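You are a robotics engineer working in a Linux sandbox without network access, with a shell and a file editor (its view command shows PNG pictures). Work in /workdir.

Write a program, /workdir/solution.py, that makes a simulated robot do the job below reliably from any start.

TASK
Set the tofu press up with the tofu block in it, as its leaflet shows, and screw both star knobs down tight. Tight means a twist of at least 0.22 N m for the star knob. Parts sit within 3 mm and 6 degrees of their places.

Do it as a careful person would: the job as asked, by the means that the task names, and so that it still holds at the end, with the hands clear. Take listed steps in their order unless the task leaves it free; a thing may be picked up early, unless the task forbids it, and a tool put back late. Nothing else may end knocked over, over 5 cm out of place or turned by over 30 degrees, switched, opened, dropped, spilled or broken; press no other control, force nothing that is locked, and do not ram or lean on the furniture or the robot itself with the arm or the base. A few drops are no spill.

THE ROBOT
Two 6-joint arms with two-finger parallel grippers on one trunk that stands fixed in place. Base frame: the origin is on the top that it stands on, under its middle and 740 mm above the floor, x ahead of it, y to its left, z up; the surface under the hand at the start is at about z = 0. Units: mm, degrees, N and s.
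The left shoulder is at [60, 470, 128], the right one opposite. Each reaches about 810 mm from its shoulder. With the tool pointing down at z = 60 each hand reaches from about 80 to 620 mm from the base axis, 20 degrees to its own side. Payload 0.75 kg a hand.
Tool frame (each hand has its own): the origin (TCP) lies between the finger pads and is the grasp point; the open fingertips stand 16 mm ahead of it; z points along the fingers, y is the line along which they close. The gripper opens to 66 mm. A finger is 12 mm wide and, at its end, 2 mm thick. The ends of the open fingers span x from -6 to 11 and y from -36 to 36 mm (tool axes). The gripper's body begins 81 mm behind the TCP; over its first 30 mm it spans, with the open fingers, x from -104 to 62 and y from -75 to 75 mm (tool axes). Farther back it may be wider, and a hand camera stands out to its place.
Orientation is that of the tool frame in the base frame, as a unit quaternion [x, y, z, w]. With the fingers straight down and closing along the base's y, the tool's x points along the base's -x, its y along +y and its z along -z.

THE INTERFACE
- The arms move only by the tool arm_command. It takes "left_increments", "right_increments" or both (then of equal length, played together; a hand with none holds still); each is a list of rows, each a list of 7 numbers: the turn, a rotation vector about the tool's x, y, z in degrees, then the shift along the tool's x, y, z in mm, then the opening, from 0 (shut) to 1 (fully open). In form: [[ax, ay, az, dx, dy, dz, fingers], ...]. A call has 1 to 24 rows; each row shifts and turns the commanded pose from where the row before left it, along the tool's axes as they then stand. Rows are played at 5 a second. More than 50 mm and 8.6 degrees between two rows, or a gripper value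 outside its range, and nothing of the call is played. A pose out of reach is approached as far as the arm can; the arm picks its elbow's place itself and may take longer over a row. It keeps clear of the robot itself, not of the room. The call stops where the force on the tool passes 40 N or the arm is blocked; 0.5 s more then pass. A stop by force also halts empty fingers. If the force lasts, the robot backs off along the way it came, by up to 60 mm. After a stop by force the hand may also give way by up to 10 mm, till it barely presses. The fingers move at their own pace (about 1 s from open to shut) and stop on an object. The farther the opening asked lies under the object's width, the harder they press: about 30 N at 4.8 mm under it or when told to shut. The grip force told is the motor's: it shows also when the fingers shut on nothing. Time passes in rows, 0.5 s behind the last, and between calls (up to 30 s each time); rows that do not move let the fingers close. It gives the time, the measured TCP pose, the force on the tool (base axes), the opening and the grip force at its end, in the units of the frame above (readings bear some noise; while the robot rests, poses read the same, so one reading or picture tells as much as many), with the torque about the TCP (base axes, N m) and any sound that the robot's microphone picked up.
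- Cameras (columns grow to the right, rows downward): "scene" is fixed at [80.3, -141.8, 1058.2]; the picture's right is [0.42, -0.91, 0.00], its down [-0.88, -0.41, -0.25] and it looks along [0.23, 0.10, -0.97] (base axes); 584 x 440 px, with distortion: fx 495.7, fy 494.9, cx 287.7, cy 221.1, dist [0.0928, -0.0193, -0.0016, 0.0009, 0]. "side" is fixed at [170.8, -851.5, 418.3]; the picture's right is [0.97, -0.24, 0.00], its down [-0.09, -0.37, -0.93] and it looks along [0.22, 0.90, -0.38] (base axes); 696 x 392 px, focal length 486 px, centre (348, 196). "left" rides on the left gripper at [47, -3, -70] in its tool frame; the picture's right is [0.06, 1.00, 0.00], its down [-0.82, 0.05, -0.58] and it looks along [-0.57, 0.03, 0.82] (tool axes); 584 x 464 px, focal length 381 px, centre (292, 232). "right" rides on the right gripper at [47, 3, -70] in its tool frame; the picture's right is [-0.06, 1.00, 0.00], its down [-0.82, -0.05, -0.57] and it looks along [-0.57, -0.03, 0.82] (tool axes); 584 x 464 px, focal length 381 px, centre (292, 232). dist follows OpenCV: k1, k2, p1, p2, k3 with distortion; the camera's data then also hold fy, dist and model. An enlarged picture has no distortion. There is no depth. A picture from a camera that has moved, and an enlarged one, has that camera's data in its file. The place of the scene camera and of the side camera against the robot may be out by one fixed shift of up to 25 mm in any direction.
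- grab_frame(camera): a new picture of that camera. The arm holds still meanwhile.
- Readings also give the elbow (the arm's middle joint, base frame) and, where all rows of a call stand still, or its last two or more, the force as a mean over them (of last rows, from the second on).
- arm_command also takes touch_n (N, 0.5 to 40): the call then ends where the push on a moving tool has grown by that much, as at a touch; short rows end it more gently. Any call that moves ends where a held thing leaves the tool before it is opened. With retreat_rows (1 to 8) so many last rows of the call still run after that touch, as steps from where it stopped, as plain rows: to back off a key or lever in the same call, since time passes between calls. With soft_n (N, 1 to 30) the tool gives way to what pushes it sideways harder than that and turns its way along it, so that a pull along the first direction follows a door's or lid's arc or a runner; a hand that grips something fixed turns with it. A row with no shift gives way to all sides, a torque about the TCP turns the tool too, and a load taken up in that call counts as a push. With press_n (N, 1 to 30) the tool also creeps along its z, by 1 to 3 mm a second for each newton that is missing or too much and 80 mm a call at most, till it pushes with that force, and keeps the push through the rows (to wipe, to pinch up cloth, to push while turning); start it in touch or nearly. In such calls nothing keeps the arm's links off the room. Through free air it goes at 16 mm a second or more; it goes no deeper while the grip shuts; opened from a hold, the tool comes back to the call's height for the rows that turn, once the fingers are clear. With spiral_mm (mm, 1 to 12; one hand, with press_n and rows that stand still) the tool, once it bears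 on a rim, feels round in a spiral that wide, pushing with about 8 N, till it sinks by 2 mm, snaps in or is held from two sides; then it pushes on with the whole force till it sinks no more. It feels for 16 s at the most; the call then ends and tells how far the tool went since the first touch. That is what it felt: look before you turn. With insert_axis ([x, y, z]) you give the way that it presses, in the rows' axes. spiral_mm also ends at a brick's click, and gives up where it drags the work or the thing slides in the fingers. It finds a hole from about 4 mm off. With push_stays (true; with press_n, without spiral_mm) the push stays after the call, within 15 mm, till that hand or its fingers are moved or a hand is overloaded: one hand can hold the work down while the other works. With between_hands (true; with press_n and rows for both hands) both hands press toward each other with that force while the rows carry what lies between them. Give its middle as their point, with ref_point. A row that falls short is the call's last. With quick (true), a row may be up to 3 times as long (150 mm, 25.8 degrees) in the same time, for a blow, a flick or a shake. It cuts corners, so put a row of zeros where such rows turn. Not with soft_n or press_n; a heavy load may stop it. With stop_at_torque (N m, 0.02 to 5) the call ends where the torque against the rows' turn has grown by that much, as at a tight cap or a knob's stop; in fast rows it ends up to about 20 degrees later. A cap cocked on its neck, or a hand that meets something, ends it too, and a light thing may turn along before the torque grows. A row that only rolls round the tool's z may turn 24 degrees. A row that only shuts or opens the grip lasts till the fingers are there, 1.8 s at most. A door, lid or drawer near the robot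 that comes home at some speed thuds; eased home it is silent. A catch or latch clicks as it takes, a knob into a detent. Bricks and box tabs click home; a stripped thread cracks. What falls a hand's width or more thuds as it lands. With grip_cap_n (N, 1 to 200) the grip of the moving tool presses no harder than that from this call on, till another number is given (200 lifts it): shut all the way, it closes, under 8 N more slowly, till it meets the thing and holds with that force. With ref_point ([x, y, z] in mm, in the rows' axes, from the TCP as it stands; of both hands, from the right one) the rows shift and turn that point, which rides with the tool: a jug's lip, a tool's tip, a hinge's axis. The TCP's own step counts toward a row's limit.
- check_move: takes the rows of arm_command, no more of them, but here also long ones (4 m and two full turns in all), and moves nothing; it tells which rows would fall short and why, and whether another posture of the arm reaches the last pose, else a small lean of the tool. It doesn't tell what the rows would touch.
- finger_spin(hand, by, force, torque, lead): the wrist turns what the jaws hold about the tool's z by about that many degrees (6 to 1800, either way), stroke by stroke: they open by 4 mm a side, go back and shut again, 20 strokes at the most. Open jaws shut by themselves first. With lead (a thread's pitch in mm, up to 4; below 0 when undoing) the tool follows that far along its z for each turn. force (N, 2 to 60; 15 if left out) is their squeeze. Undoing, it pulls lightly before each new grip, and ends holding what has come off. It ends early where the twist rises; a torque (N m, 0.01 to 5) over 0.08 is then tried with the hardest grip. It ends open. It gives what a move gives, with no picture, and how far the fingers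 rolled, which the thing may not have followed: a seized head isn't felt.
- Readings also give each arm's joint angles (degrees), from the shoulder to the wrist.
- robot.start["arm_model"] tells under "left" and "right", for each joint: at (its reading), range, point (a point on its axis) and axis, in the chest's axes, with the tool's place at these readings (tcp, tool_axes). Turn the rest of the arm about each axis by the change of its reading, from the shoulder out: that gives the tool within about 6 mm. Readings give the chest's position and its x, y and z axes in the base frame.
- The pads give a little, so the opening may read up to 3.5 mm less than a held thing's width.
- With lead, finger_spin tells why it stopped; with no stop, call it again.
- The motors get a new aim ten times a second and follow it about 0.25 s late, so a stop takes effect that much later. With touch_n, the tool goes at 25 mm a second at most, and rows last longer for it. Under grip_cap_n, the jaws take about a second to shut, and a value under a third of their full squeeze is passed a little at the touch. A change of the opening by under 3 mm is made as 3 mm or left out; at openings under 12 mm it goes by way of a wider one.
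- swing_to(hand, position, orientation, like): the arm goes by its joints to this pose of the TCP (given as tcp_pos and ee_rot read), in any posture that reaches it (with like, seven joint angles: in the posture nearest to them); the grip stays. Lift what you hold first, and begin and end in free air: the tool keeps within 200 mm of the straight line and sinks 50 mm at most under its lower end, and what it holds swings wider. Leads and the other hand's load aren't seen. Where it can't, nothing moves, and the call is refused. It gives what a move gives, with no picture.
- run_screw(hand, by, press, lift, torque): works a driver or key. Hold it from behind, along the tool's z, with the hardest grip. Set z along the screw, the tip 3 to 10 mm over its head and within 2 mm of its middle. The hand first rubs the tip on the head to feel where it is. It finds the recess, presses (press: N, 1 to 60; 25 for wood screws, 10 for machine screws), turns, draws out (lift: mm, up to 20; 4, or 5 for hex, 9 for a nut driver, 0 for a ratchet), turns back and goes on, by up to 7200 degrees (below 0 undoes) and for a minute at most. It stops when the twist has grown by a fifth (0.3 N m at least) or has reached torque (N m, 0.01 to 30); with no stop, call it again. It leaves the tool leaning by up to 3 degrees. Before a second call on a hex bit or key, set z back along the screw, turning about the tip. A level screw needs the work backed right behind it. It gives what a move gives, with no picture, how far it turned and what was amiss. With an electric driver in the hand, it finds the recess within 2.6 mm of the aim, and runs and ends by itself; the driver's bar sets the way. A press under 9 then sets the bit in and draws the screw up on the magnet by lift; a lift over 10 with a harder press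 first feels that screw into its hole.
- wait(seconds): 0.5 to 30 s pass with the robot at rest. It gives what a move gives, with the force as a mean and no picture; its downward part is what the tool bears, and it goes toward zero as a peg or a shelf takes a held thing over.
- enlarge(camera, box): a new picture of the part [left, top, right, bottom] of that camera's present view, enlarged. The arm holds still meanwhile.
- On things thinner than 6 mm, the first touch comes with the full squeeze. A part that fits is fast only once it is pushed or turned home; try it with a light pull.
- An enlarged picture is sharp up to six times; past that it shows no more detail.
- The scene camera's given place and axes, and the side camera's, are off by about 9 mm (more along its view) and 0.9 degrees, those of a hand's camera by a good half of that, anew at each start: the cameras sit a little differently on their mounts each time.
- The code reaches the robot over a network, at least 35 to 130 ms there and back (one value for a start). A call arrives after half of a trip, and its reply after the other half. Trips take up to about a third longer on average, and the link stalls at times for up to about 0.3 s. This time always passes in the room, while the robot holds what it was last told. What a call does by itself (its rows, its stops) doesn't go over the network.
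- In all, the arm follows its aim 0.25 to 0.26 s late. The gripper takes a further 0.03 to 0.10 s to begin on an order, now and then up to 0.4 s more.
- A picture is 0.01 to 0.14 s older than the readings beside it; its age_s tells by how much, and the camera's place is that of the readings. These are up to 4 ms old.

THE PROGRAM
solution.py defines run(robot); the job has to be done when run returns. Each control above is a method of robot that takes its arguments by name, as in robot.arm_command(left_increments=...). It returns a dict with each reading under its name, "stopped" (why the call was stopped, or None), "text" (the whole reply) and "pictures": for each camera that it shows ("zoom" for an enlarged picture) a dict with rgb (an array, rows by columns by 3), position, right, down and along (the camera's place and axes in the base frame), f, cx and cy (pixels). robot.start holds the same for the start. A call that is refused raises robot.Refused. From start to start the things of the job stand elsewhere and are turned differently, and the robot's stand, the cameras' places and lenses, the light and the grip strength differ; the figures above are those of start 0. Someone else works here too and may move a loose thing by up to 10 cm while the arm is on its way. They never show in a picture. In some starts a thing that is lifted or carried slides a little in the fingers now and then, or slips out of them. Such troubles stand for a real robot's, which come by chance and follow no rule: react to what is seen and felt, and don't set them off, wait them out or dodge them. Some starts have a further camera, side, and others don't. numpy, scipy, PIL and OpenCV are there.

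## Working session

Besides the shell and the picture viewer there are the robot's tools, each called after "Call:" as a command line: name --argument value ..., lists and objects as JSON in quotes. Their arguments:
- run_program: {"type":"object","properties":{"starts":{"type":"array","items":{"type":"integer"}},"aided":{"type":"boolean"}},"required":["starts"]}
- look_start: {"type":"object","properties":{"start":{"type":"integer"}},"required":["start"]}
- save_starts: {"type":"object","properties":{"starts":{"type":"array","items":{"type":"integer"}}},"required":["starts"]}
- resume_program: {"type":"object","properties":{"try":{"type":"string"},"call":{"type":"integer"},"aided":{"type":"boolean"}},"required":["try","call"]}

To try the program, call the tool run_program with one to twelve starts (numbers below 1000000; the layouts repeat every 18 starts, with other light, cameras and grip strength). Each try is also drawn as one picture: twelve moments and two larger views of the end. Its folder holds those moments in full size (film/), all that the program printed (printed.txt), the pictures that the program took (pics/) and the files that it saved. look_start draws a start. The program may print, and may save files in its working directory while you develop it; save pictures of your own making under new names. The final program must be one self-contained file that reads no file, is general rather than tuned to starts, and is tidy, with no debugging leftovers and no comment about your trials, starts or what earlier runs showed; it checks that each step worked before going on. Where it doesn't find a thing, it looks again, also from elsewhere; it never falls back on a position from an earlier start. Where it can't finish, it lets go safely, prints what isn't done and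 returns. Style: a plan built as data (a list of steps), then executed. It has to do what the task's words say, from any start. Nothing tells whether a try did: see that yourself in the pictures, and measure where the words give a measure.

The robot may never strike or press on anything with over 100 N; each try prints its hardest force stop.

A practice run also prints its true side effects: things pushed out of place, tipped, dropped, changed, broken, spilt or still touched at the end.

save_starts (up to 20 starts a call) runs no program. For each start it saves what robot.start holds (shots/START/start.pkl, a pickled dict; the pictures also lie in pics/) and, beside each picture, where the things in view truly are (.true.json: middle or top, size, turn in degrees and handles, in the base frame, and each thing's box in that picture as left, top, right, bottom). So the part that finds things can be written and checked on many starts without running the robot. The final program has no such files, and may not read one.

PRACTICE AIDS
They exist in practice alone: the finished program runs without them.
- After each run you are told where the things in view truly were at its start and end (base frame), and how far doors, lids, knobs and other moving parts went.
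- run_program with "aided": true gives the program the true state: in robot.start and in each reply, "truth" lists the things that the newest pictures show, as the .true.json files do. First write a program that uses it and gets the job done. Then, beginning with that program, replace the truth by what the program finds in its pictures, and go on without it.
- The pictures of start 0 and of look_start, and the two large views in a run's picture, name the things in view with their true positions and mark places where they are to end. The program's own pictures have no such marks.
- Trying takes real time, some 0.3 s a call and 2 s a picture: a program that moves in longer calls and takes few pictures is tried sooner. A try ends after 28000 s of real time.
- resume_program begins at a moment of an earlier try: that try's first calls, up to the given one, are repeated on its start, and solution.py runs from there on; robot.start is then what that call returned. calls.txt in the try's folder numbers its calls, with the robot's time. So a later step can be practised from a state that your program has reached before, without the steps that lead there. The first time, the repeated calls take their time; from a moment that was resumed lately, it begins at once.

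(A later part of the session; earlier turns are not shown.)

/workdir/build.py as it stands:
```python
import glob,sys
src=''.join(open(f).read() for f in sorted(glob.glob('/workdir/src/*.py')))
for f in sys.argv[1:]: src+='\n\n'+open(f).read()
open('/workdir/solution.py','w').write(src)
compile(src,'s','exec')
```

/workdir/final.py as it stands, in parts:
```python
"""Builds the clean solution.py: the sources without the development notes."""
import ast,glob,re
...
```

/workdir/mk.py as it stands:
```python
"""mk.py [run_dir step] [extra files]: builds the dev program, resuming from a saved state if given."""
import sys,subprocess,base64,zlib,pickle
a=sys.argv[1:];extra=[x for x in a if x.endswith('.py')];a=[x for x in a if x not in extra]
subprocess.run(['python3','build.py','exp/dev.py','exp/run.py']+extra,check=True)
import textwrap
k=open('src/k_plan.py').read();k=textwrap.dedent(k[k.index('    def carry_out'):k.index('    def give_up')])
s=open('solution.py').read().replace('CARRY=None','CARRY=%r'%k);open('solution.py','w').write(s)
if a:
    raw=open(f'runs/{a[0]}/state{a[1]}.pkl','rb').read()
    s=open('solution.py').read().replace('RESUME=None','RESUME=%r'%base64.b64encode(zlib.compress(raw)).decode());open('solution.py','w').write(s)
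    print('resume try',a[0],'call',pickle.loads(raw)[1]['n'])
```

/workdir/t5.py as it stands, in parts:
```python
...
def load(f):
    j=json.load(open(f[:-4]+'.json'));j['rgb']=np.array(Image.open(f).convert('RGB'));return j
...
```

View /workdir/tmp/m.png

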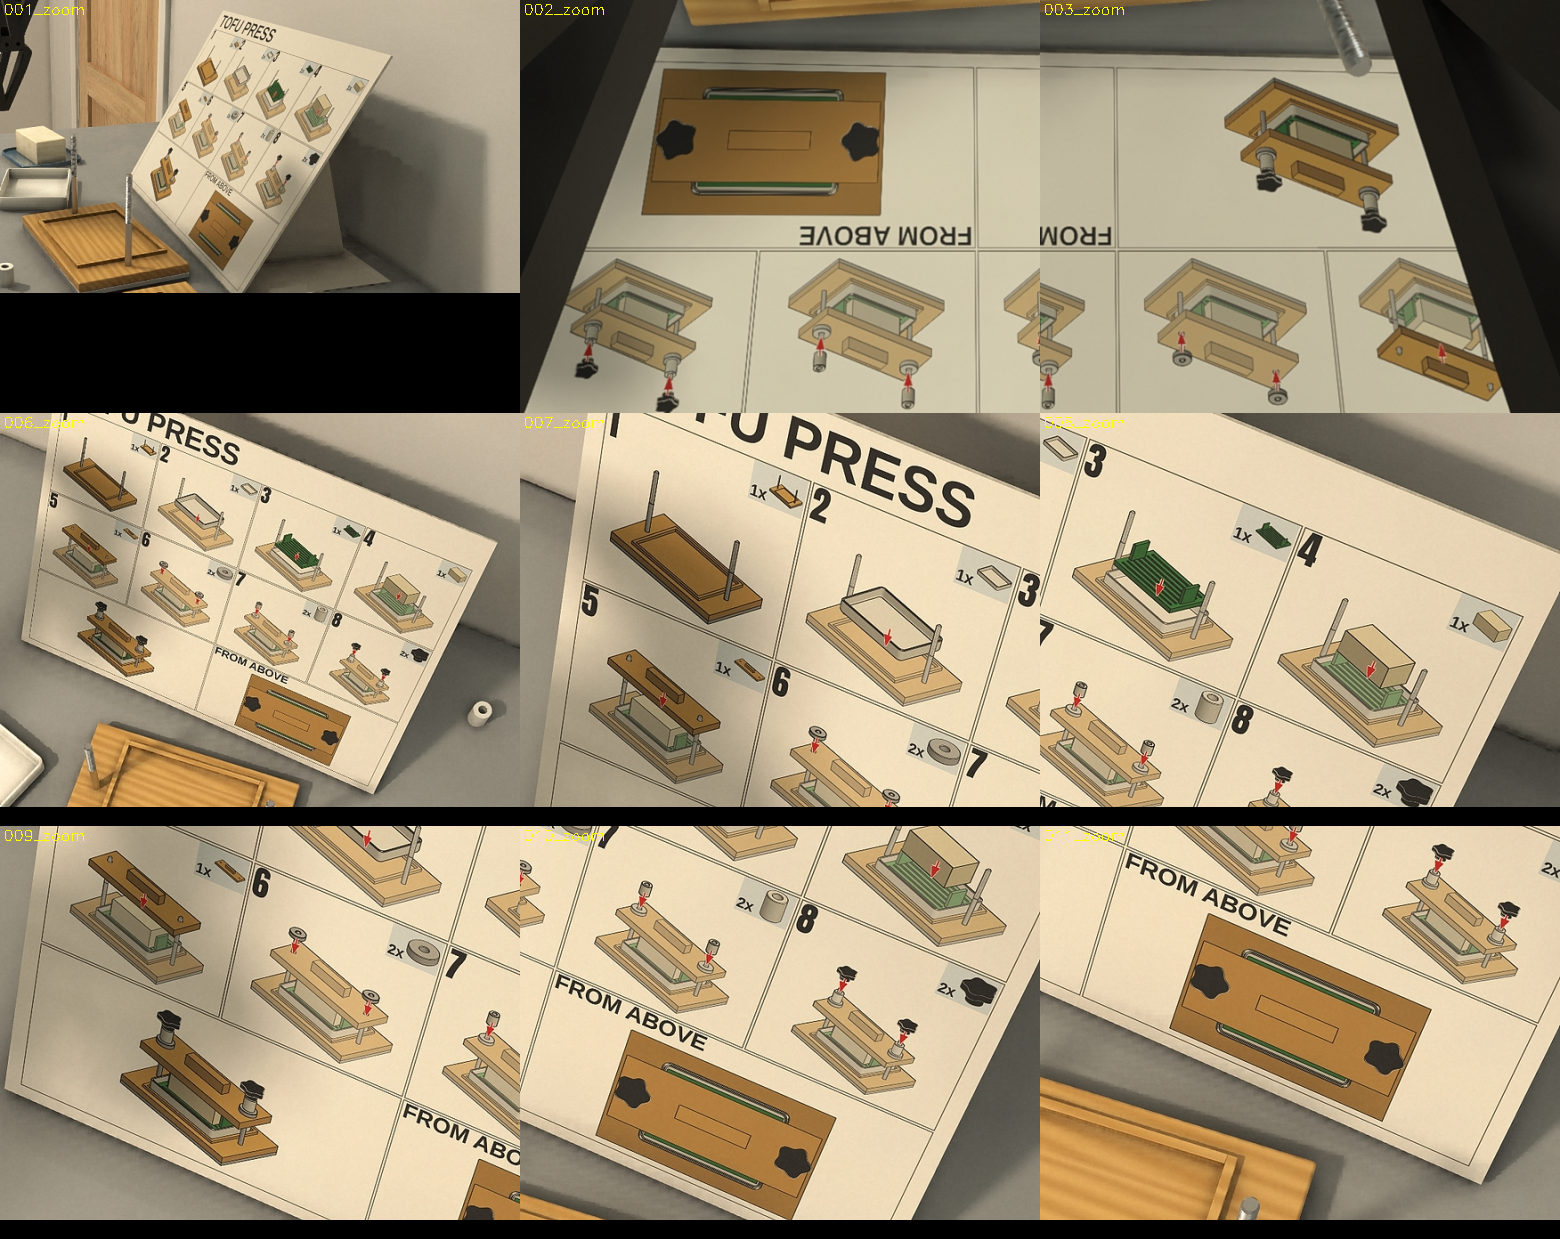

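View /workdir/tmp/leafs.png

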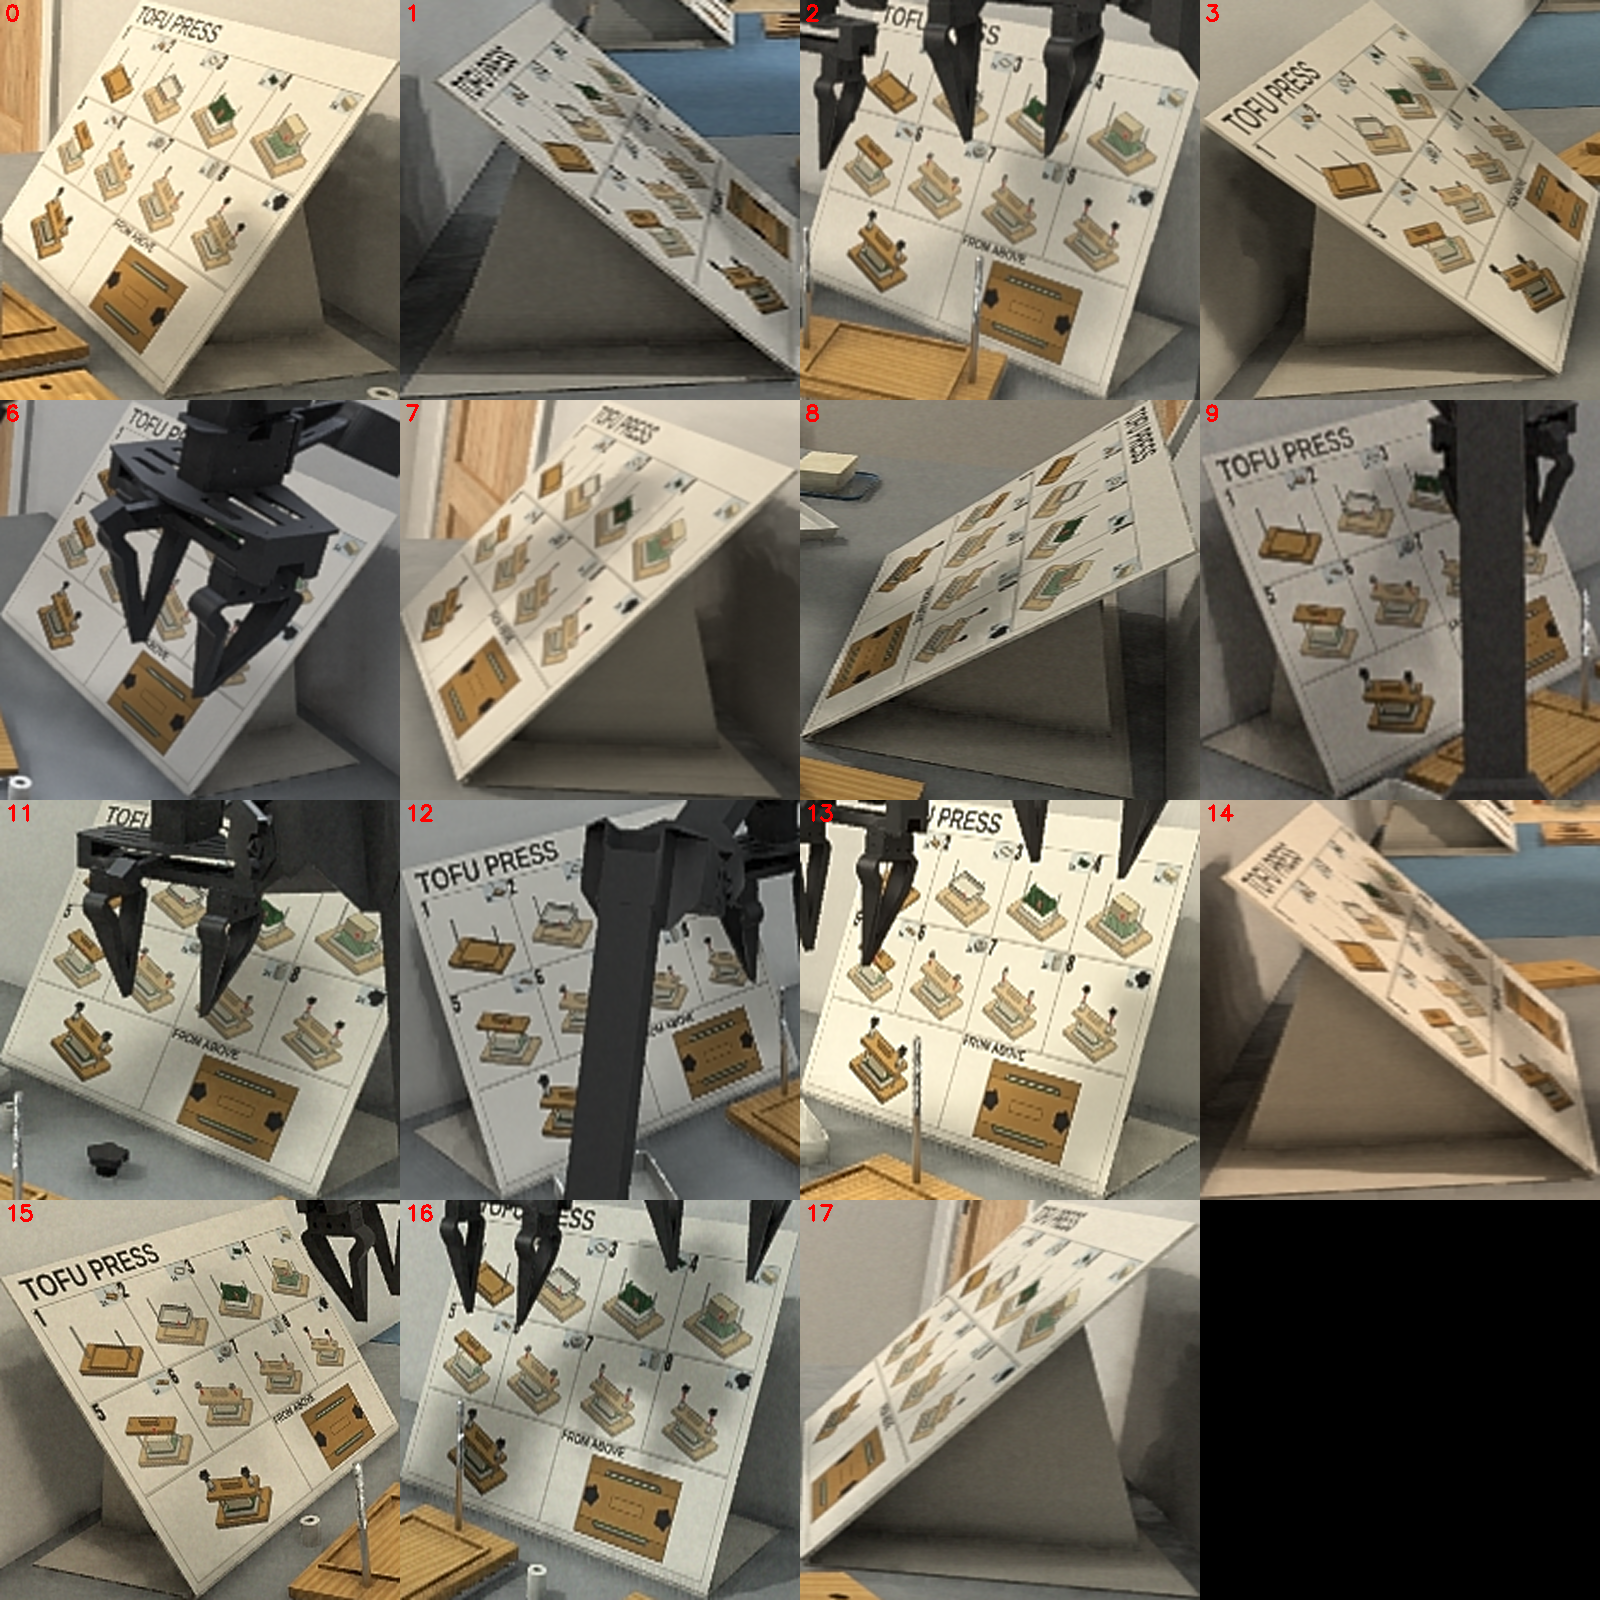

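```bash
cd /workdir && awk '$1>=1068 && $1<=1115' runs/075_start112/moves.txt | sed 's/  */ /g; s/\[ /[/g; s/ \]/]/g; s/ \[\] / /; s/rows //; s/pan[^ ]* //; s/ f[0-9]* / /' | cut -c1-230
```

```text
1068 l 1 d [-0.5 -0.3 -4.2] r [-0.1 -0.1 -0.1] -> [356.8 77.3 148.2] F [3.7 -5.3 1.6] gap 56.2 j [56. 31. 0. 60. -6. 93. 119.] | bas397,-2,66/113 gri397,-1,43 blo396,-3,50 boa398,-3,85
1069 l 3 d [0. 0. 0.] r [0. 0. 0.] -> [356.5 77.3 147.7] F [2.6 -4.3 -0.8] gap 35.3 j [56. 31. 0. 60. -6. 92. 120.] | bas397,-2,66/113 gri397,-1,43 blo396,-3,50 boa398,-3,85
1070 l 24 d [3.4 -5.2 5.9] r [36.8 -0.4 174.1] ['stop_at_torque', 'press_n', 'insert_axis'] -> [360.1 78.8 152.3] F [-2.8 2. 3.3] gap 35.3 j [46. 22. 0. 76. 16. 74. -69.] | bas397,-2,66/113 gri397,-1,43 blo396,-3,50 boa398,-2,85
1071 l 5 d [-0.2 -0.9 -0.6] r [7.8 -0. 36.7] ['stop_at_torque', 'press_n', 'insert_axis'] -> [360.1 77.8 151.6] F [-5.7 6. 2.2] gap 35.3 j [46. 28. 0. 67. 16. 86. -107.] | bas397,-2,66/113 gri397,-1,43 blo396,-3,50 boa398,-2,85
1072 l 3 d [0. 0. 0.] r [0. 0. 0.] -> [361. 78.3 149.1] F [-1.6 1.9 -0.5] gap 56.5 j [46. 28. 0. 67. 16. 86. -107.] | bas397,-2,66/113 gri397,-1,43 blo396,-3,50 boa398,-2,85
1073 l 24 d [1.4 -7.3 -5.3] r [-37.2 4.2 -174.3] -> [354.9 78.5 141.5] F [-2.8 3.7 -1.8] gap 56.5 j [56. 26. 0. 70. -9. 82. 84.] | bas397,-2,66/113 gri397,-1,43 blo396,-2,50 boa398,-2,85
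1074 l 5 d [1.5 -0.3 -0.1] r [-7.7 0.7 -36.2] -> [355.8 76.2 141.7] F [-4. 5.4 -1.4] gap 56.5 j [56. 32. 0. 60. -7. 93. 119.] | bas397,-2,66/113 gri397,-1,43 blo396,-2,50 boa398,-2,85
1077 l 1 d [0.7 0.7 5.1] r [0.7 0.7 -0.8] -> [356.2 75.1 140.8] F [3.2 -4. 0.4] gap 56.5 j [56. 32. 0. 60. -6. 93. 120.] | bas397,-2,66/113 gri397,-1,43 blo396,-2,50 boa398,-2,85
1078 l 1 d [0.2 1.2 4.2] r [0.4 0.3 -0.] -> [356.5 75.5 140.9] F [2.2 -3.8 -0.7] gap 56.5 j [56. 32. 0. 60. -6. 93. 120.] | bas397,-2,66/113 gri397,-1,43 blo396,-2,50 boa398,-2,85
1079 l 1 d [-0. 1. 4.1] r [0.4 0.3 -0.] -> [357.1 76.5 144.8] F [4.1 -6.6 0.9] gap 56.5 j [56. 32. 0. 60. -6. 93. 120.] | bas397,-2,66/113 gri397,-1,43 blo396,-2,50 boa398,-2,85
1080 l 1 d [-0.4 0.2 1.4] r [0.2 -0. 0.1] -> [357.1 76.6 144.9] F [1.6 -2.9 -0.5] gap 56.5 j [56. 32. 0. 60. -6. 93. 120.] | bas397,-2,66/113 gri397,-1,43 blo396,-2,50 boa398,-2,85
1081 l 3 d [0. 0. 0.] r [0. 0. 0.] -> [356.4 76.5 146.7] F [3.2 -4.2 0.6] gap 35.3 j [56. 31. 0. 60. -6. 92. 120.] | bas397,-2,66/113 gri397,-1,43 blo396,-2,50 boa397,-2,85
1082 l 24 d [6.2 -5.8 6.] r [35.8 -1.3 174.3] ['stop_at_torque', 'press_n', 'insert_axis'] -> [360.2 79.3 151.] F [-1.6 0.5 3.2] gap 35.3 j [47. 21. 0. 77. 15. 73. -70.] | bas397,-2,66/113 gri397,-1,43 blo396,-2,50 boa397,-2,84
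1083 l 5 d [0.2 -1.4 -0.5] r [7.6 -0.2 36.7] ['stop_at_torque', 'press_n', 'insert_axis'] -> [360.7 78.4 150.6] F [-3.8 2.2 2.9] gap 35.3 j [46. 27. 0. 68. 16. 84. -106.] | bas397,-2,66/113 gri397,-1,43 blo396,-2,50 boa397,-2,84
1084 l 3 d [0. 0. 0.] r [0. 0. 0.] -> [361. 80. 146.8] F [-3.1 3.7 -1.5] gap 56.5 j [46. 27. 0. 68. 15. 85. -106.] | bas397,-2,66/113 gri397,-1,43 blo396,-2,50 boa397,-2,84
1085 l 24 d [6.1 -6.4 -5.4] r [-35.2 4.5 -175.] -> [357.1 77.2 140.8] F [-2.1 5. -1.2] gap 56.5 j [56. 26. 0. 70. -8. 82. 84.] | bas397,-2,66/113 gri397,-1,43 blo396,-2,50 boa397,-2,85
1086 l 5 d [2.2 0.4 -0.1] r [-7.3 0.8 -36.3] -> [357. 74.6 140.3] F [-3.8 5.5 -1.2] gap 56.5 j [55. 33. 0. 59. -6. 93. 119.] | bas397,-2,66/113 gri397,-1,43 blo396,-2,50 boa397,-2,85
1089 l 1 d [-0.8 2.1 5.7] r [0.9 -0.3 -0.8] -> [357.3 75.5 138.6] F [3.3 -4.9 1.8] gap 56.5 j [55. 33. 0. 60. -6. 93. 120.] | bas397,-2,66/113 gri397,-1,43 blo396,-2,50 boa397,-2,85
1090 l 1 d [-0.8 0.8 5.2] r [0.8 -0.1 0.] -> [358.8 77.4 141.3] F [4.5 -5.8 1.4] gap 56.5 j [55. 32. 0. 60. -6. 93. 120.] | bas397,-2,66/113 gri397,-1,43 blo396,-2,50 boa397,-2,85
1091 l 1 d [-1.8 -0.5 3.3] r [0.3 0.3 0.] -> [356.7 77.6 144.] F [4.6 -6.1 1.] gap 56.5 j [56. 32. 0. 60. -6. 92. 120.] | bas397,-2,66/113 gri397,-1,43 blo396,-2,50 boa397,-2,85
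1092 l 1 d [-0.3 -0.6 1.4] r [0.1 0.1 0.1] -> [356.2 77.3 144.1] F [2.2 -2.8 -0.8] gap 56.5 j [56. 32. 0. 60. -6. 92. 120.] | bas397,-2,66/113 gri397,-1,43 blo396,-2,50 boa397,-2,85
1093 l 3 d [0. 0. 0.] r [0. 0. 0.] -> [356.2 76.9 145.8] F [3.5 -2.9 -2.1] gap 35.3 j [56. 31. 0. 61. -6. 92. 120.] | bas397,-2,66/113 gri397,-1,43 blo396,-2,50 boa397,-2,85
1094 l 24 d [-3.2 7.2 5.1] r [36.4 -0.5 174.2] ['stop_at_torque', 'press_n', 'insert_axis'] -> [355.9 76.9 145.6] F [-0.3 3.5 0.1] gap 35.3 j [56. 30. 0. 62. -7. 90. 114.] stopped in row 3 (left hand): the torque grew by the amoun
1095 l 1 d [-0.1 0.1 -0.] r [0.4 0. 1.9] -> [356. 76.9 145.6] F [1.4 -3.9 4.6] gap 35.3 j [56. 30. 0. 62. -7. 90. 114.] | bas397,-2,66/113 gri397,-1,43 blo396,-2,50 boa397,-2,85
1096 l 1 d [-0.1 0.1 -0.] r [0.4 0. 1.9] -> [356. 76.9 145.6] F [1.9 -4. 6.9] gap 35.3 j [56. 30. 0. 63. -7. 90. 114.] | bas397,-2,66/113 gri397,-1,43 blo396,-2,50 boa397,-2,85
1097 l 1 d [-0.1 0.1 -0.] r [0.4 0. 1.9] -> [355.9 76.9 145.7] F [1.6 -3.8 5.6] gap 35.3 j [56. 30. 0. 63. -7. 90. 112.] | bas397,-2,66/113 gri397,-1,43 blo396,-2,50 boa397,-2,86
1098 l 1 d [-0.1 0.1 -0.] r [0.4 0. 1.9] -> [355.9 77. 145.7] F [3.1 -5.3 6.7] gap 35.3 j [56. 29. 0. 64. -7. 89. 110.] | bas397,-2,66/113 gri397,-1,43 blo396,-2,51 boa397,-2,86
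1099 l 1 d [-0.1 0.1 0.] r [0.4 0. 1.9] -> [355.9 76.9 145.7] F [1.2 -2.9 4.4] gap 35.3 j [56. 29. 0. 64. -7. 89. 109.] | bas397,-2,66/113 gri397,-1,43 blo396,-2,51 boa397,-2,86
1100 l 1 d [-0.1 0.1 0.] r [0.4 0. 1.9] -> [355.7 77.1 145.7] F [0.8 -2.9 1.9] gap 35.3 j [56. 29. 0. 65. -7. 88. 107.] | bas397,-2,66/113 gri397,-1,43 blo396,-2,51 boa397,-2,86
1101 l 1 d [-0.1 0.1 0.] r [0.4 0. 1.9] -> [355.8 77. 145.7] F [0.2 -2.8 4.] gap 35.3 j [56. 29. 0. 65. -7. 88. 106.] | bas397,-2,66/113 gri397,-1,43 blo396,-2,51 boa397,-1,87
1102 l 1 d [-0.1 0.1 0.] r [0.4 0. 1.9] -> [355.8 77.1 145.8] F [2.9 -5.7 5.5] gap 35.3 j [56. 28. 0. 66. -8. 86. 103.] | bas397,-2,66/113 gri397,-1,43 blo396,-2,51 boa397,-2,87
1103 l 3 d [0. 0. 0.] r [0. 0. 0.] -> [355.8 77.2 145.7] F [1.1 -1.3 0.4] gap 56.2 j [56. 28. 0. 66. -8. 86. 101.] | bas397,-2,66/113 gri397,-1,43 blo396,-2,51 boa397,-1,87
1104 r 6 d [0.8 0.4 30.] r [-0.1 0. 0.] -> [401.9 -30.9 131.7] F [1.1 0.2 -3.1] gap 0.0 j [50. 17. 0. 97. 18. 24. 158.] | bas397,-2,66/113 gri397,-1,43 blo396,-2,53 boa397,-2,91
1105 l 3 d [0. 0. 0.] r [0. 0. 0.] -> [355.8 77.1 145.6] F [0.2 -0.4 0.] gap 35.3 j [56. 28. 0. 66. -8. 86. 101.] | bas397,-2,66/113 gri397,-1,43 blo396,-2,53 boa397,-2,91
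1106 l 1 d [-0.1 0.1 0.] r [0.4 -0. 1.9] -> [355.9 77.1 145.6] F [0.3 -2.8 5.8] gap 35.3 j [56. 28. 0. 66. -8. 86. 100.] | bas397,-2,66/113 gri397,-1,43 blo396,-2,53 boa397,-2,91
1107 l 1 d [-0.1 0. 0.] r [0.4 -0. 1.9] -> [355.8 77.1 145.6] F [1.9 -3.2 4.8] gap 35.3 j [56. 27. 0. 67. -8. 85. 98.] | bas397,-2,66/113 gri397,-1,43 blo396,-2,53 boa397,-2,91
1108 l 1 d [-0.1 0.1 0.] r [0.4 -0. 1.9] -> [355.8 77.2 145.6] F [1.5 -2.4 4.5] gap 35.3 j [56. 27. 0. 68. -8. 85. 96.] | bas397,-2,66/113 gri397,-1,43 blo396,-2,53 boa397,-2,91
1109 l 1 d [-0.1 0.1 0.] r [0.4 -0. 1.9] -> [355.8 77.2 145.7] F [0.1 -2.5 4.7] gap 35.3 j [56. 27. 0. 68. -8. 84. 94.] | bas397,-2,66/113 gri397,-1,43 blo396,-2,53 boa397,-2,91
1110 l 1 d [-0.1 0.1 0.] r [0.4 -0. 1.9] -> [355.7 77.3 145.7] F [2.5 -3.5 5.2] gap 35.3 j [56. 26. 0. 69. -8. 84. 92.] | bas397,-2,66/113 gri397,-1,43 blo396,-2,53 boa397,-2,91
1111 l 1 d [-0. 0.1 0.] r [0.4 -0. 1.9] -> [355.7 77.3 145.7] F [1.6 -3.4 6.] gap 35.3 j [56. 26. 0. 69. -8. 83. 90.] | bas397,-2,66/113 gri397,-1,43 blo396,-2,53 boa397,-2,91
1112 l 1 d [-0. 0.1 0.] r [0.4 -0. 1.9] -> [355.6 77.4 145.7] F [1. -3.5 5.8] gap 35.3 j [56. 26. 0. 70. -8. 82. 88.] | bas397,-2,66/113 gri397,-1,43 blo396,-2,53 boa397,-2,91
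1113 l 1 d [-0. 0.1 0.] r [0.4 -0. 1.9] -> [355.6 77.4 145.7] F [1.2 -3.5 5.3] gap 35.3 j [56. 26. 0. 70. -8. 82. 87.] | bas397,-2,66/113 gri397,-1,43 blo396,-2,53 boa397,-2,91
1114 l 3 d [0. 0. 0.] r [0. 0. 0.] -> [355.6 77.3 144.4] F [1.7 -3.9 1.1] gap 56.5 j [56. 26. 0. 70. -8. 81. 86.] | bas397,-2,66/113 gri397,-1,43 blo396,-2,53 boa397,-2,91
1115 l 6 d [0.1 -0.4 45.] r [0.1 -0. 0.6] -> [355. 78.3 184.8] F [-1.9 2.3 -1.8] gap 56.5 j [56. 25. 0. 63. -8. 90. 85.] | bas397,-2,66/113 gri397,-1,43 blo396,-2,53 boa397,-2,91
```

```bash
cd /workdir && for d in runs/075_* runs/073_*; do echo -n "$(basename $d) "; ./kt $(basename $d) 2000 | awk '/== 13/{p=1} p' | grep -o '\(([0-9.]* -\?[0-9.]*)\)\+\(T[-0-9]* [TF][a-z]*\|tight [TF][a-z]* [0-9.]*\)' | sed 's/([0-9.]* /(/g; s/)(/ /g; s/-0\./-./g; s/True/+/g' | tr '\n' '|'; echo; done | cut -c1-330
```

```text
075_start107 (0.02 -.28 -.34 -.35 -.32 -.36 -.37 -.63)T223 +|(-.34 -.53)tight + 118.95|(0.04 -.27 -.26 -.32 -.31 -.33 -.33 -.36 -.5)T24 +|(-.27 -.6)tight + 119.64|
075_start108 (0.04 -.27 -.26 -.27 -.32 -.32 -.32 -.34 -.42 -.75)T148 +|(-.32 -.62)tight + 118.85|(0.05 -.24 -.27 -.32 -.33 -.33 -.33 -.52)T116 +|(-.29 -.58)tight + 118.87|
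075_start109 (0.0 -.26 -.31 -.3 -.28 -.32 -.3 -.55)T151 +|(-.31 -.51)tight + 119.06|(0.03 -.26 -.27 -.27 -.34 -.33 -.33 -.38 -.64)T23 +|(-.23 -.55)tight + 119.26|
075_start110 (0.05 -.2 -.33 -.28 -.3 -.33 -.34 -.52)T42 +|(-.4 -.63)tight + 119.63|(-.0 -.21 -.23 -.26 -.33 -.29 -.34 -.3 -.33 -.56)T23 +|(-.27 -.56)tight + 119.30|
075_start111 (0.04 -.27 -.28 -.29 -.32 -.32 -.34 -.37 -.55)T30 +|(-.37 -.62)tight + 118.48|(-.03 -.29 -.35 -.31 -.36 -.32 -.6)T222 +|(-.27 -.63)tight + 119.26|
075_start112 (-.05 -.21 -.23 -.27 -.29 -.28 -.35 -.35 -.33 -.46)T22 +|(-.33 -.63)tight + 119.62|(0.04 -.2 -.22 -.2 -.39 -.3 -.4 -.21)T19 +|(-.07 -.06 -.04 -.05 -.05 -.02 -.02 -.0)tight F 118.71|(-.19 -.64)T202 +|(-.32 -.54)tight + 118.91|
075_start113 (-.02 -.24 -.28 -.3 -.31 -.33 -.33 -.32 -.49)T92 +|(-.3 -.61)tight + 118.54|(-.12 -.15 -.2 -.31 -.57)T77 +|(-.35 -.54)tight + 118.96|
075_start114 (-.05 -.22 -.28 -.24 -.29 -.31 -.32 -.32 -.45 -.62)T34 +|(-.33 -.58)tight + 119.32|(-.04 -.25 -.26 -.32 -.33 -.32 -.34 -.44 -.59)T78 +|(-.32 -.62)tight + 119.82|
075_start115 (-.09 -.07 -.03 -.03 -.03 0.04 -.04 -.15 -.1 -.12 -.05 -.14 -.22 -.21 -.21 -.26 -.26 -.28 -.37 -.32)T217 F|(-.03 -.29 -.44 -.47)T5 +|(-.3 -.58)tight + 119.38|(0.03 -.26 -.31 -.3 -.31 -.28 -.31 -.55)T115 +|(-.36 -.63)tight + 119.51|
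075_start116 (-.05 -.23 -.26 -.31 -.31 -.32 -.3 -.36 -.57)T73 +|(-.32 -.64)tight + 119.58|(0.02 -.28 -.38 -.33 -.33 -.43 -.6)T222 +|(-.32 -.57)tight + 118.96|
075_start117 (-.04 -.23 -.22 -.29 -.28 -.28 -.3 -.3 -.5)T115 +|(-.33 -.62)tight + 119.07|(-.14 -.33 -.31 -.33 -.37 -.35 -.53)T223 +|(-.19 -.48)tight + 118.95|
075_start120 (-.04 -.11 -.15 -.14 -.15 -.13 -.11 -.23 -.46 -.58)T51 +|(-.3 -.45 -.56)tight + 119.99|(-.17 -.2 -.26 -.25 -.28 -.29 -.33 -.34 -.35 -.35 -.4 -.61)T164 +|(-.29 -.62)tight + 119.56|
073_start100 (-.33 -.35 -.3 -.36 -.57)T186 +|(-.26 -.54)tight + 119.47|(-.1 -.17 -.2 -.3 -.22 -.31 -.26 -.28 -.43 -.55)T78 +|(-.23 -.46)tight + 119.07|
073_start101 (-.05 -.23 -.29 -.27 -.28 -.3 -.29 -.53)T93 +|(-.31 -.64)tight + 119.08|(0.01 -.25 -.27 -.34 -.39 -.35 -.34 -.4 -.63)T27 +|(-.3 -.5)tight + 118.79|
073_start102 (-.08 -.05 -.17 -.2 -.16 -.22 -.2 -.19 -.3 -.34 -.39 -.45 -.37 -.34 -.35 -.36 -.33 -.27)T95 +|(-.14 -.21 -.14 -.15 -.14 -.13 -.12 -.13)tight F 118.73|(-.1 -.17 -.15 -.18 -.21 -.26 -.28 -.26 -.26 -.27 -.44 -.46)T43 +|(-.28 -.42 -.48)tight + 119.78|(-.07 -.25 -.26 -.3 -.32 -.33 -.32 -.33 -.4 -.53)T114 +|(-.32 -.59)tig
073_start103 (-.05 -.27 -.28 -.3 -.32 -.28 -.3 -.44 -.63)T116 +|(-.29 -.59)tight + 119.61|(0.08 -.31 -.26 -.29 -.31 -.29 -.28 -.36 -.64)T94 +|(-.37 -.62)tight + 118.99|
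073_start104 (0.04 -.23 -.28 -.32 -.35 -.33 -.35 -.56)T77 +|(-.43 -.54)tight + 119.25|(0.03 -.25 -.28 -.34 -.29 -.29 -.3 -.55)T152 +|(-.18 -.52)tight + 119.01|
073_start105 
073_start106 (-.06 -.29 -.28 -.31 -.33 -.31 -.32 -.33 -.59)T46 +|(-.28 -.57)tight + 119.36|(-.32 -.35 -.29 -.32 -.52)T186 +|(-.29 -.54)tight + 119.10|
073_start95 (0.02 -.26 -.29 -.28 -.33 -.32 -.29 -.37 -.47)T93 +|(-.3 -.58)tight + 119.41|(-.1 -.2 -.24 -.24 -.27 -.24 -.29 -.27 -.4 -.49)T94 +|(-.21 -.42 -.46 -.46)tight + 119.41|
073_start96 (0.01 -.21 -.27 -.37 -.26 -.27 -.31 -.49)T77 +|(-.28 -.6)tight + 119.30|(-.04 -.25 -.26 -.28 -.31 -.29 -.32 -.31 -.47)T76 +|(-.36 -.62)tight + 120.04|
073_start97 (0.0 -.26 -.34 -.34 -.35 -.36 -.42 -.7)T223 +|(-.3 -.53)tight + 119.52|(0.05 -.27 -.32 -.31 -.32 -.33 -.3 -.37 -.65)T114 +|(-.26 -.56)tight + 119.22|
073_start98 (-.05 -.29 -.3 -.31 -.34 -.26 -.35 -.26 -.56)T18 +|(-.32 -.6)tight + 119.15|(-.16 -.32 -.33 -.39 -.32 -.37 -.54)T223 +|(-.36 -.54)tight + 118.75|
073_start99 (0.03 -.27 -.31 -.31 -.31 -.33 -.32 -.53)T36 +|(-.28 -.64)tight + 118.95|(0.02 -.26 -.28 -.26 -.29 -.33 -.32 -.3 -.64)T77 +|(-.23 -.56)tight + 118.91|
```

```bash
cd /workdir && python3 - <<'E'
import ast,re,collections
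src=open('solution.py').read();t=ast.parse(src)
words=collections.Counter(re.findall(r'[A-Za-z_]\w*',re.sub(r'""".*?"""|#[^\n]*','',src,flags=re.S)))
for n in ast.walk(t):
    if isinstance(n,(ast.FunctionDef,ast.ClassDef)) and words[n.name]<2 and n.name not in('run','__len__'): print('unused def',n.name)
    if isinstance(n,ast.FunctionDef):
        st={x.id for x in ast.walk(n) if isinstance(x,ast.Name) and isinstance(x.ctx,ast.Store)}|{a.arg for a in n.args.args}
        ld={x.id for x in ast.walk(n) if isinstance(x,ast.Name) and isinstance(x.ctx,ast.Load)}
        u=st-ld-{'_','self'}
        if u: print('unused in',n.name,u)
    if isinstance(n,ast.Attribute) and isinstance(n.ctx,ast.Store) and words[n.attr]<2: print('attr',n.attr)
for n in t.body:
    if isinstance(n,ast.Assign):
        for x in ast.walk(n):
            if isinstance(x,ast.Name) and isinstance(x.ctx,ast.Store) and words[x.id]<2: print('const',x.id)
loads=collections.Counter(n.attr for n in ast.walk(t) if isinstance(n,ast.Attribute) and isinstance(n.ctx,ast.Load))
print({n.attr for n in ast.walk(t) if isinstance(n,ast.Attribute) and isinstance(n.ctx,ast.Store) and not loads[n.attr]})
L=src.split('\n')
for i,l in enumerate(L):
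    if len(l)>128: print(i+1,len(l),l.strip()[:80])
    if re.match(r'(def|class|@)',l) and not L[i-1].startswith('@') and not(L[i-1]=='' and (L[i-2]=='' or L[i-2].startswith('# --'))): print('blank',i+1,l)
E
grep -n "#" solution.py | cut -c1-170; grep -n "print\|open(\|time\." solution.py
```

```text
unused in get_ready {'step'}
unused in stand_back {'step'}
set()
936 131 self.optics = (float(picture["f"]), np.array([picture["cx"], picture["cy"]]), 2 
1173 129 pose = self.within_reach(arm, frame(np.column_stack([np.cross(across, along), ac
1186 131 corners = [start, *(self.within_reach(arm, shifted(p, Z * (height - p[2, 3]))) f
1234 132 for pose in self.viewpoints(arm, target, bearing(arm.shoulder, target), range(-1
1237 131 blur = sum(Outline(lens, part, hands + [p for p in self.parts if p is not part],
1286 129 for (x, y), arm in itertools.product(((300, 250), (130, 140), (380, 40), (480, 3
1428 136 cost += sum(max(0.0, 3 - norm(step_between(tool, poses[0])[:3]) / (10 * DEG)) fo
1561 130 if enough([self.observe(part, view, least, self.play_in_grip(arm, slide + 4)) fo
1873 129 free = [posture.strain() < 0.97 and self.room(arm, posture.tool, 54, [knob], alo
23:# ---------------------------------------------------------------- geometry
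122:# ---------------------------------------------------------------- shapes
252:# ---------------------------------------------------------------- fitting shapes to pictures
599:# ---------------------------------------------------------------- the parts of the press (mm)
743:# ---------------------------------------------------------------- the gripper (tool frame, mm)
784:# ---------------------------------------------------------------- what is known, and how surely
972:# ---------------------------------------------------------------- moving and looking
975:OWN_BERTH = 14.0  # mm; the robot keeps about this far from its own body
976:BEARING = 9.0  # N upward on the tool: clearly more than the joints' friction shows
996:        self.stand = None  # where the base stood at first
1065:    # ---- looking
1126:    # ---- keeping clear
1242:# ---------------------------------------------------------------- finding the parts
1373:# ---------------------------------------------------------------- taking and carrying parts
1378:NO_CAP, GENTLE_CAPS = 200, (6.0, 6.6, 7.2, 7.8, 8.4)  # N; the gripper's friction takes about 2 N of it
1391:        self.misses = []  # tool poses in which the fingers have failed to take a part
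1392:        self.origins = {}  # where each part was first taken from
1394:    # ---- choosing how to hold a part
1465:    # ---- taking a part
1590:    # ---- setting a part down
1668:# ---------------------------------------------------------------- putting the parts into the press
1678:        self.seated = {}  # for each part that has its place, the step that put it there
1851:# ---------------------------------------------------------------- screwing the knobs down
1854:SNUG, FIRM, TIGHT = 0.16, 0.37, 0.46  # N m as the wrist reads them, which is with its own friction
1855:HELD_DOWN = 2.8  # mm; the tofu springs back from twice as much
1857:          ((0, 0, 24), np.outer([7.5, -7.5, 7.5, 0], Y))]  # where on the board the open fingers go, and how they shift
2081:# ---------------------------------------------------------------- the plan
2160:        print(f"Stopped: {trouble}. Not done: " + "; ".join(step.words for step in undone) + ".")
2164:        print("The press is set up with the tofu in it, and both star knobs are tight.")
```

```bash
cd /workdir && python3 - <<'E'
import json
t=json.load(open('runs/075_start113/end.json'))
print(type(t), list(t) if isinstance(t,dict) else '')
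t=t['things'] if isinstance(t,dict) else t
for x in t:
    if x['name'] in('star knob','tofu block'): print(x)
E
cat runs/069_*/moves.txt runs/073_*/moves.txt runs/075_*/moves.txt | sed 's/.*j \[[^]]*\]//; s/|.*//; s/[0-9.]\+/N/g' | sort | uniq -c | sort -rn | cut -c1-200 | head -20; for r in 069 073 075; do python3 ev.py $r; done | cut -c1-220
```

```text
<class 'list'> 
{'name': 'tofu block', 'centre': [403.0, -25.0, 53.0], 'size': [98.0, 56.0, 42.0], 'yaw': -70.0, 'tilt': 0, 'foot_top_z': [32.0, 74.0]}
{'name': 'star knob', 'centre': [372.0, 59.0, 130.0], 'size': [38.0, 37.0, 21.0], 'yaw': 167.0, 'tilt': 0, 'foot_top_z': [120.0, 141.0]}
{'name': 'star knob', 'centre': [434.0, -110.0, 130.0], 'size': [38.0, 37.0, 21.0], 'yaw': -154.0, 'tilt': 0, 'foot_top_z': [120.0, 141.0]}
  27230    
     37  stopped in row N (left hand): the torque grew by the amount asked; the commanded pose is now the measured one  
     32  stopped in row N (right hand): the torque grew by the amount asked; the commanded pose is now the measured one  
     12  stopped in row N (right hand): it sank and bears again, or is held from two sides; the commanded pose is now the measured one  
      5  stopped in row N (left hand): the held thing left the tool; the commanded pose is now the measured one  
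      2  stopped in row N (right hand): the held thing left the tool; the commanded pose is now the measured one  
069_start83 DONE calls 1033 home 0 felt 1 | 6:steel collar slipped out of fingers
069_start84 DONE calls 1288 home 0 felt 0 | 4:pressing board slipped out of fingers; 10:fingers missed star knob
069_start85 DONE calls 1227 home 0 felt 0 | 2:draining grid is not where it was; 2:draining grid does not sit right
069_start86 DONE calls 1079 home 0 felt 0 | 11:star knob is not where it was
069_start87 DONE calls 1159 home 0 felt 0 | 1:drip pan slipped out of fingers; 1:right arm was stopped: stopped in row 1 (left ha; 1:drip pan slipped out of fingers
069_start88 DONE [grid 3.2 dz0.4 y0 t0] calls 1139 home 0 felt 0 | 3:tofu block does not sit right
069_start89 DONE calls 1174 home 0 felt 0 | 13:board catches on a rod
069_start90 DONE calls 1202 home 0 felt 2 | 1:drip pan is not where it was
069_start91 DONE calls 1104 home 0 felt 0 | 5:steel collar is not where it was
069_start92 DONE [block 2.2 dz0.4 y0 t0] calls 1162 home 0 felt 0 | 1:drip pan is not where it was
069_start93 DONE calls 1059 home 0 felt 1 | 
069_start94 DONE [grid 2.2 dz0.4 y1 t0] calls 1188 home 0 felt 0 | 
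073_start95 DONE calls 1135 home 0 felt 1 | 1:drip pan does not sit right
073_start96 DONE calls 1178 home 0 felt 0 | 13:board catches on a rod
073_start97 DONE calls 1028 home 0 felt 3 | 9:star knob is not where it was
073_start98 DONE [grid 2.2 dz0.4 y1 t0] calls 1003 home 0 felt 0 | 
073_start99 DONE calls 1061 home 0 felt 0 | 1:drip pan is not where it was
073_start100 DONE [block 2.2 dz0.4 y0 t0] calls 987 home 0 felt 0 | 
073_start101 DONE calls 1113 home 0 felt 0 | 2:draining grid slipped out of fingers; 3:tofu block slipped out of fingers
073_start102 DONE calls 1359 home 0 felt 1 | 13:star knob is not tight on its seat
073_start103 DONE calls 1037 home 0 felt 1 | 
073_start104 DONE calls 1269 home 0 felt 0 | 6:steel collar is not where it was; 14:board catches on a rod
073_start105 CRASH [pan 246.6 dz9.0 y3 t2] [grid 203.0 dz-23.6 y83 t0] [block 302.7 dz-27.6 y33 t0] [board 282.6 dz-73.6 y14 t0] [collar 115.4 dz-87.6 y0 t0] [sleeve 142.3 dz-95.6 y0 t0] [collar 270.1 dz-87.6 y0 t0] [sle
    File "solution.py", line 2113, in recover / self.clear_hands() / File "solution.py", line 2107, in clear_hands / self.unload(arm) / File "solution.py", line 1655, in unload / _, spot = cheapest((self.best_landing(arm
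073_start106 DONE calls 1285 home 0 felt 0 | 13:star knob is not where it was; 13:star knob is not where it was; 13:star knob is not where it was; 13:star knob is not where it was
075_start107 DONE calls 1016 home 0 felt 0 | 
075_start108 DONE [grid 2.2 dz0.4 y0 t0] calls 1204 home 0 felt 1 | 4:pressing board slipped out of fingers; 4:pressing board is not where it was
075_start109 DONE calls 1066 home 0 felt 0 | 
075_start110 DONE calls 1203 home 0 felt 0 | 2:draining grid does not sit right
075_start111 DONE calls 1076 home 0 felt 0 | 
075_start112 DONE [grid 2.2 dz0.4 y0 t0] [block 2.8 dz0.4 y0 t0] calls 1232 home 0 felt 0 | 5:steel collar is not where it was; 14:star knob is not tight on its seat
075_start113 DONE calls 1051 home 0 felt 1 | 
075_start114 DONE calls 1081 home 0 felt 1 | 
075_start115 DONE calls 1047 home 0 felt 0 | 
075_start116 DONE calls 1012 home 0 felt 0 | 
075_start117 DONE [block 2.2 dz0.4 y0 t0] calls 1110 home 0 felt 1 | 7:spacer sleeve is not where it was
075_start120 DONE calls 1211 home 0 felt 0 | 
```

```bash
cd /workdir && python3 mk.py
```

```text
(no output)
```

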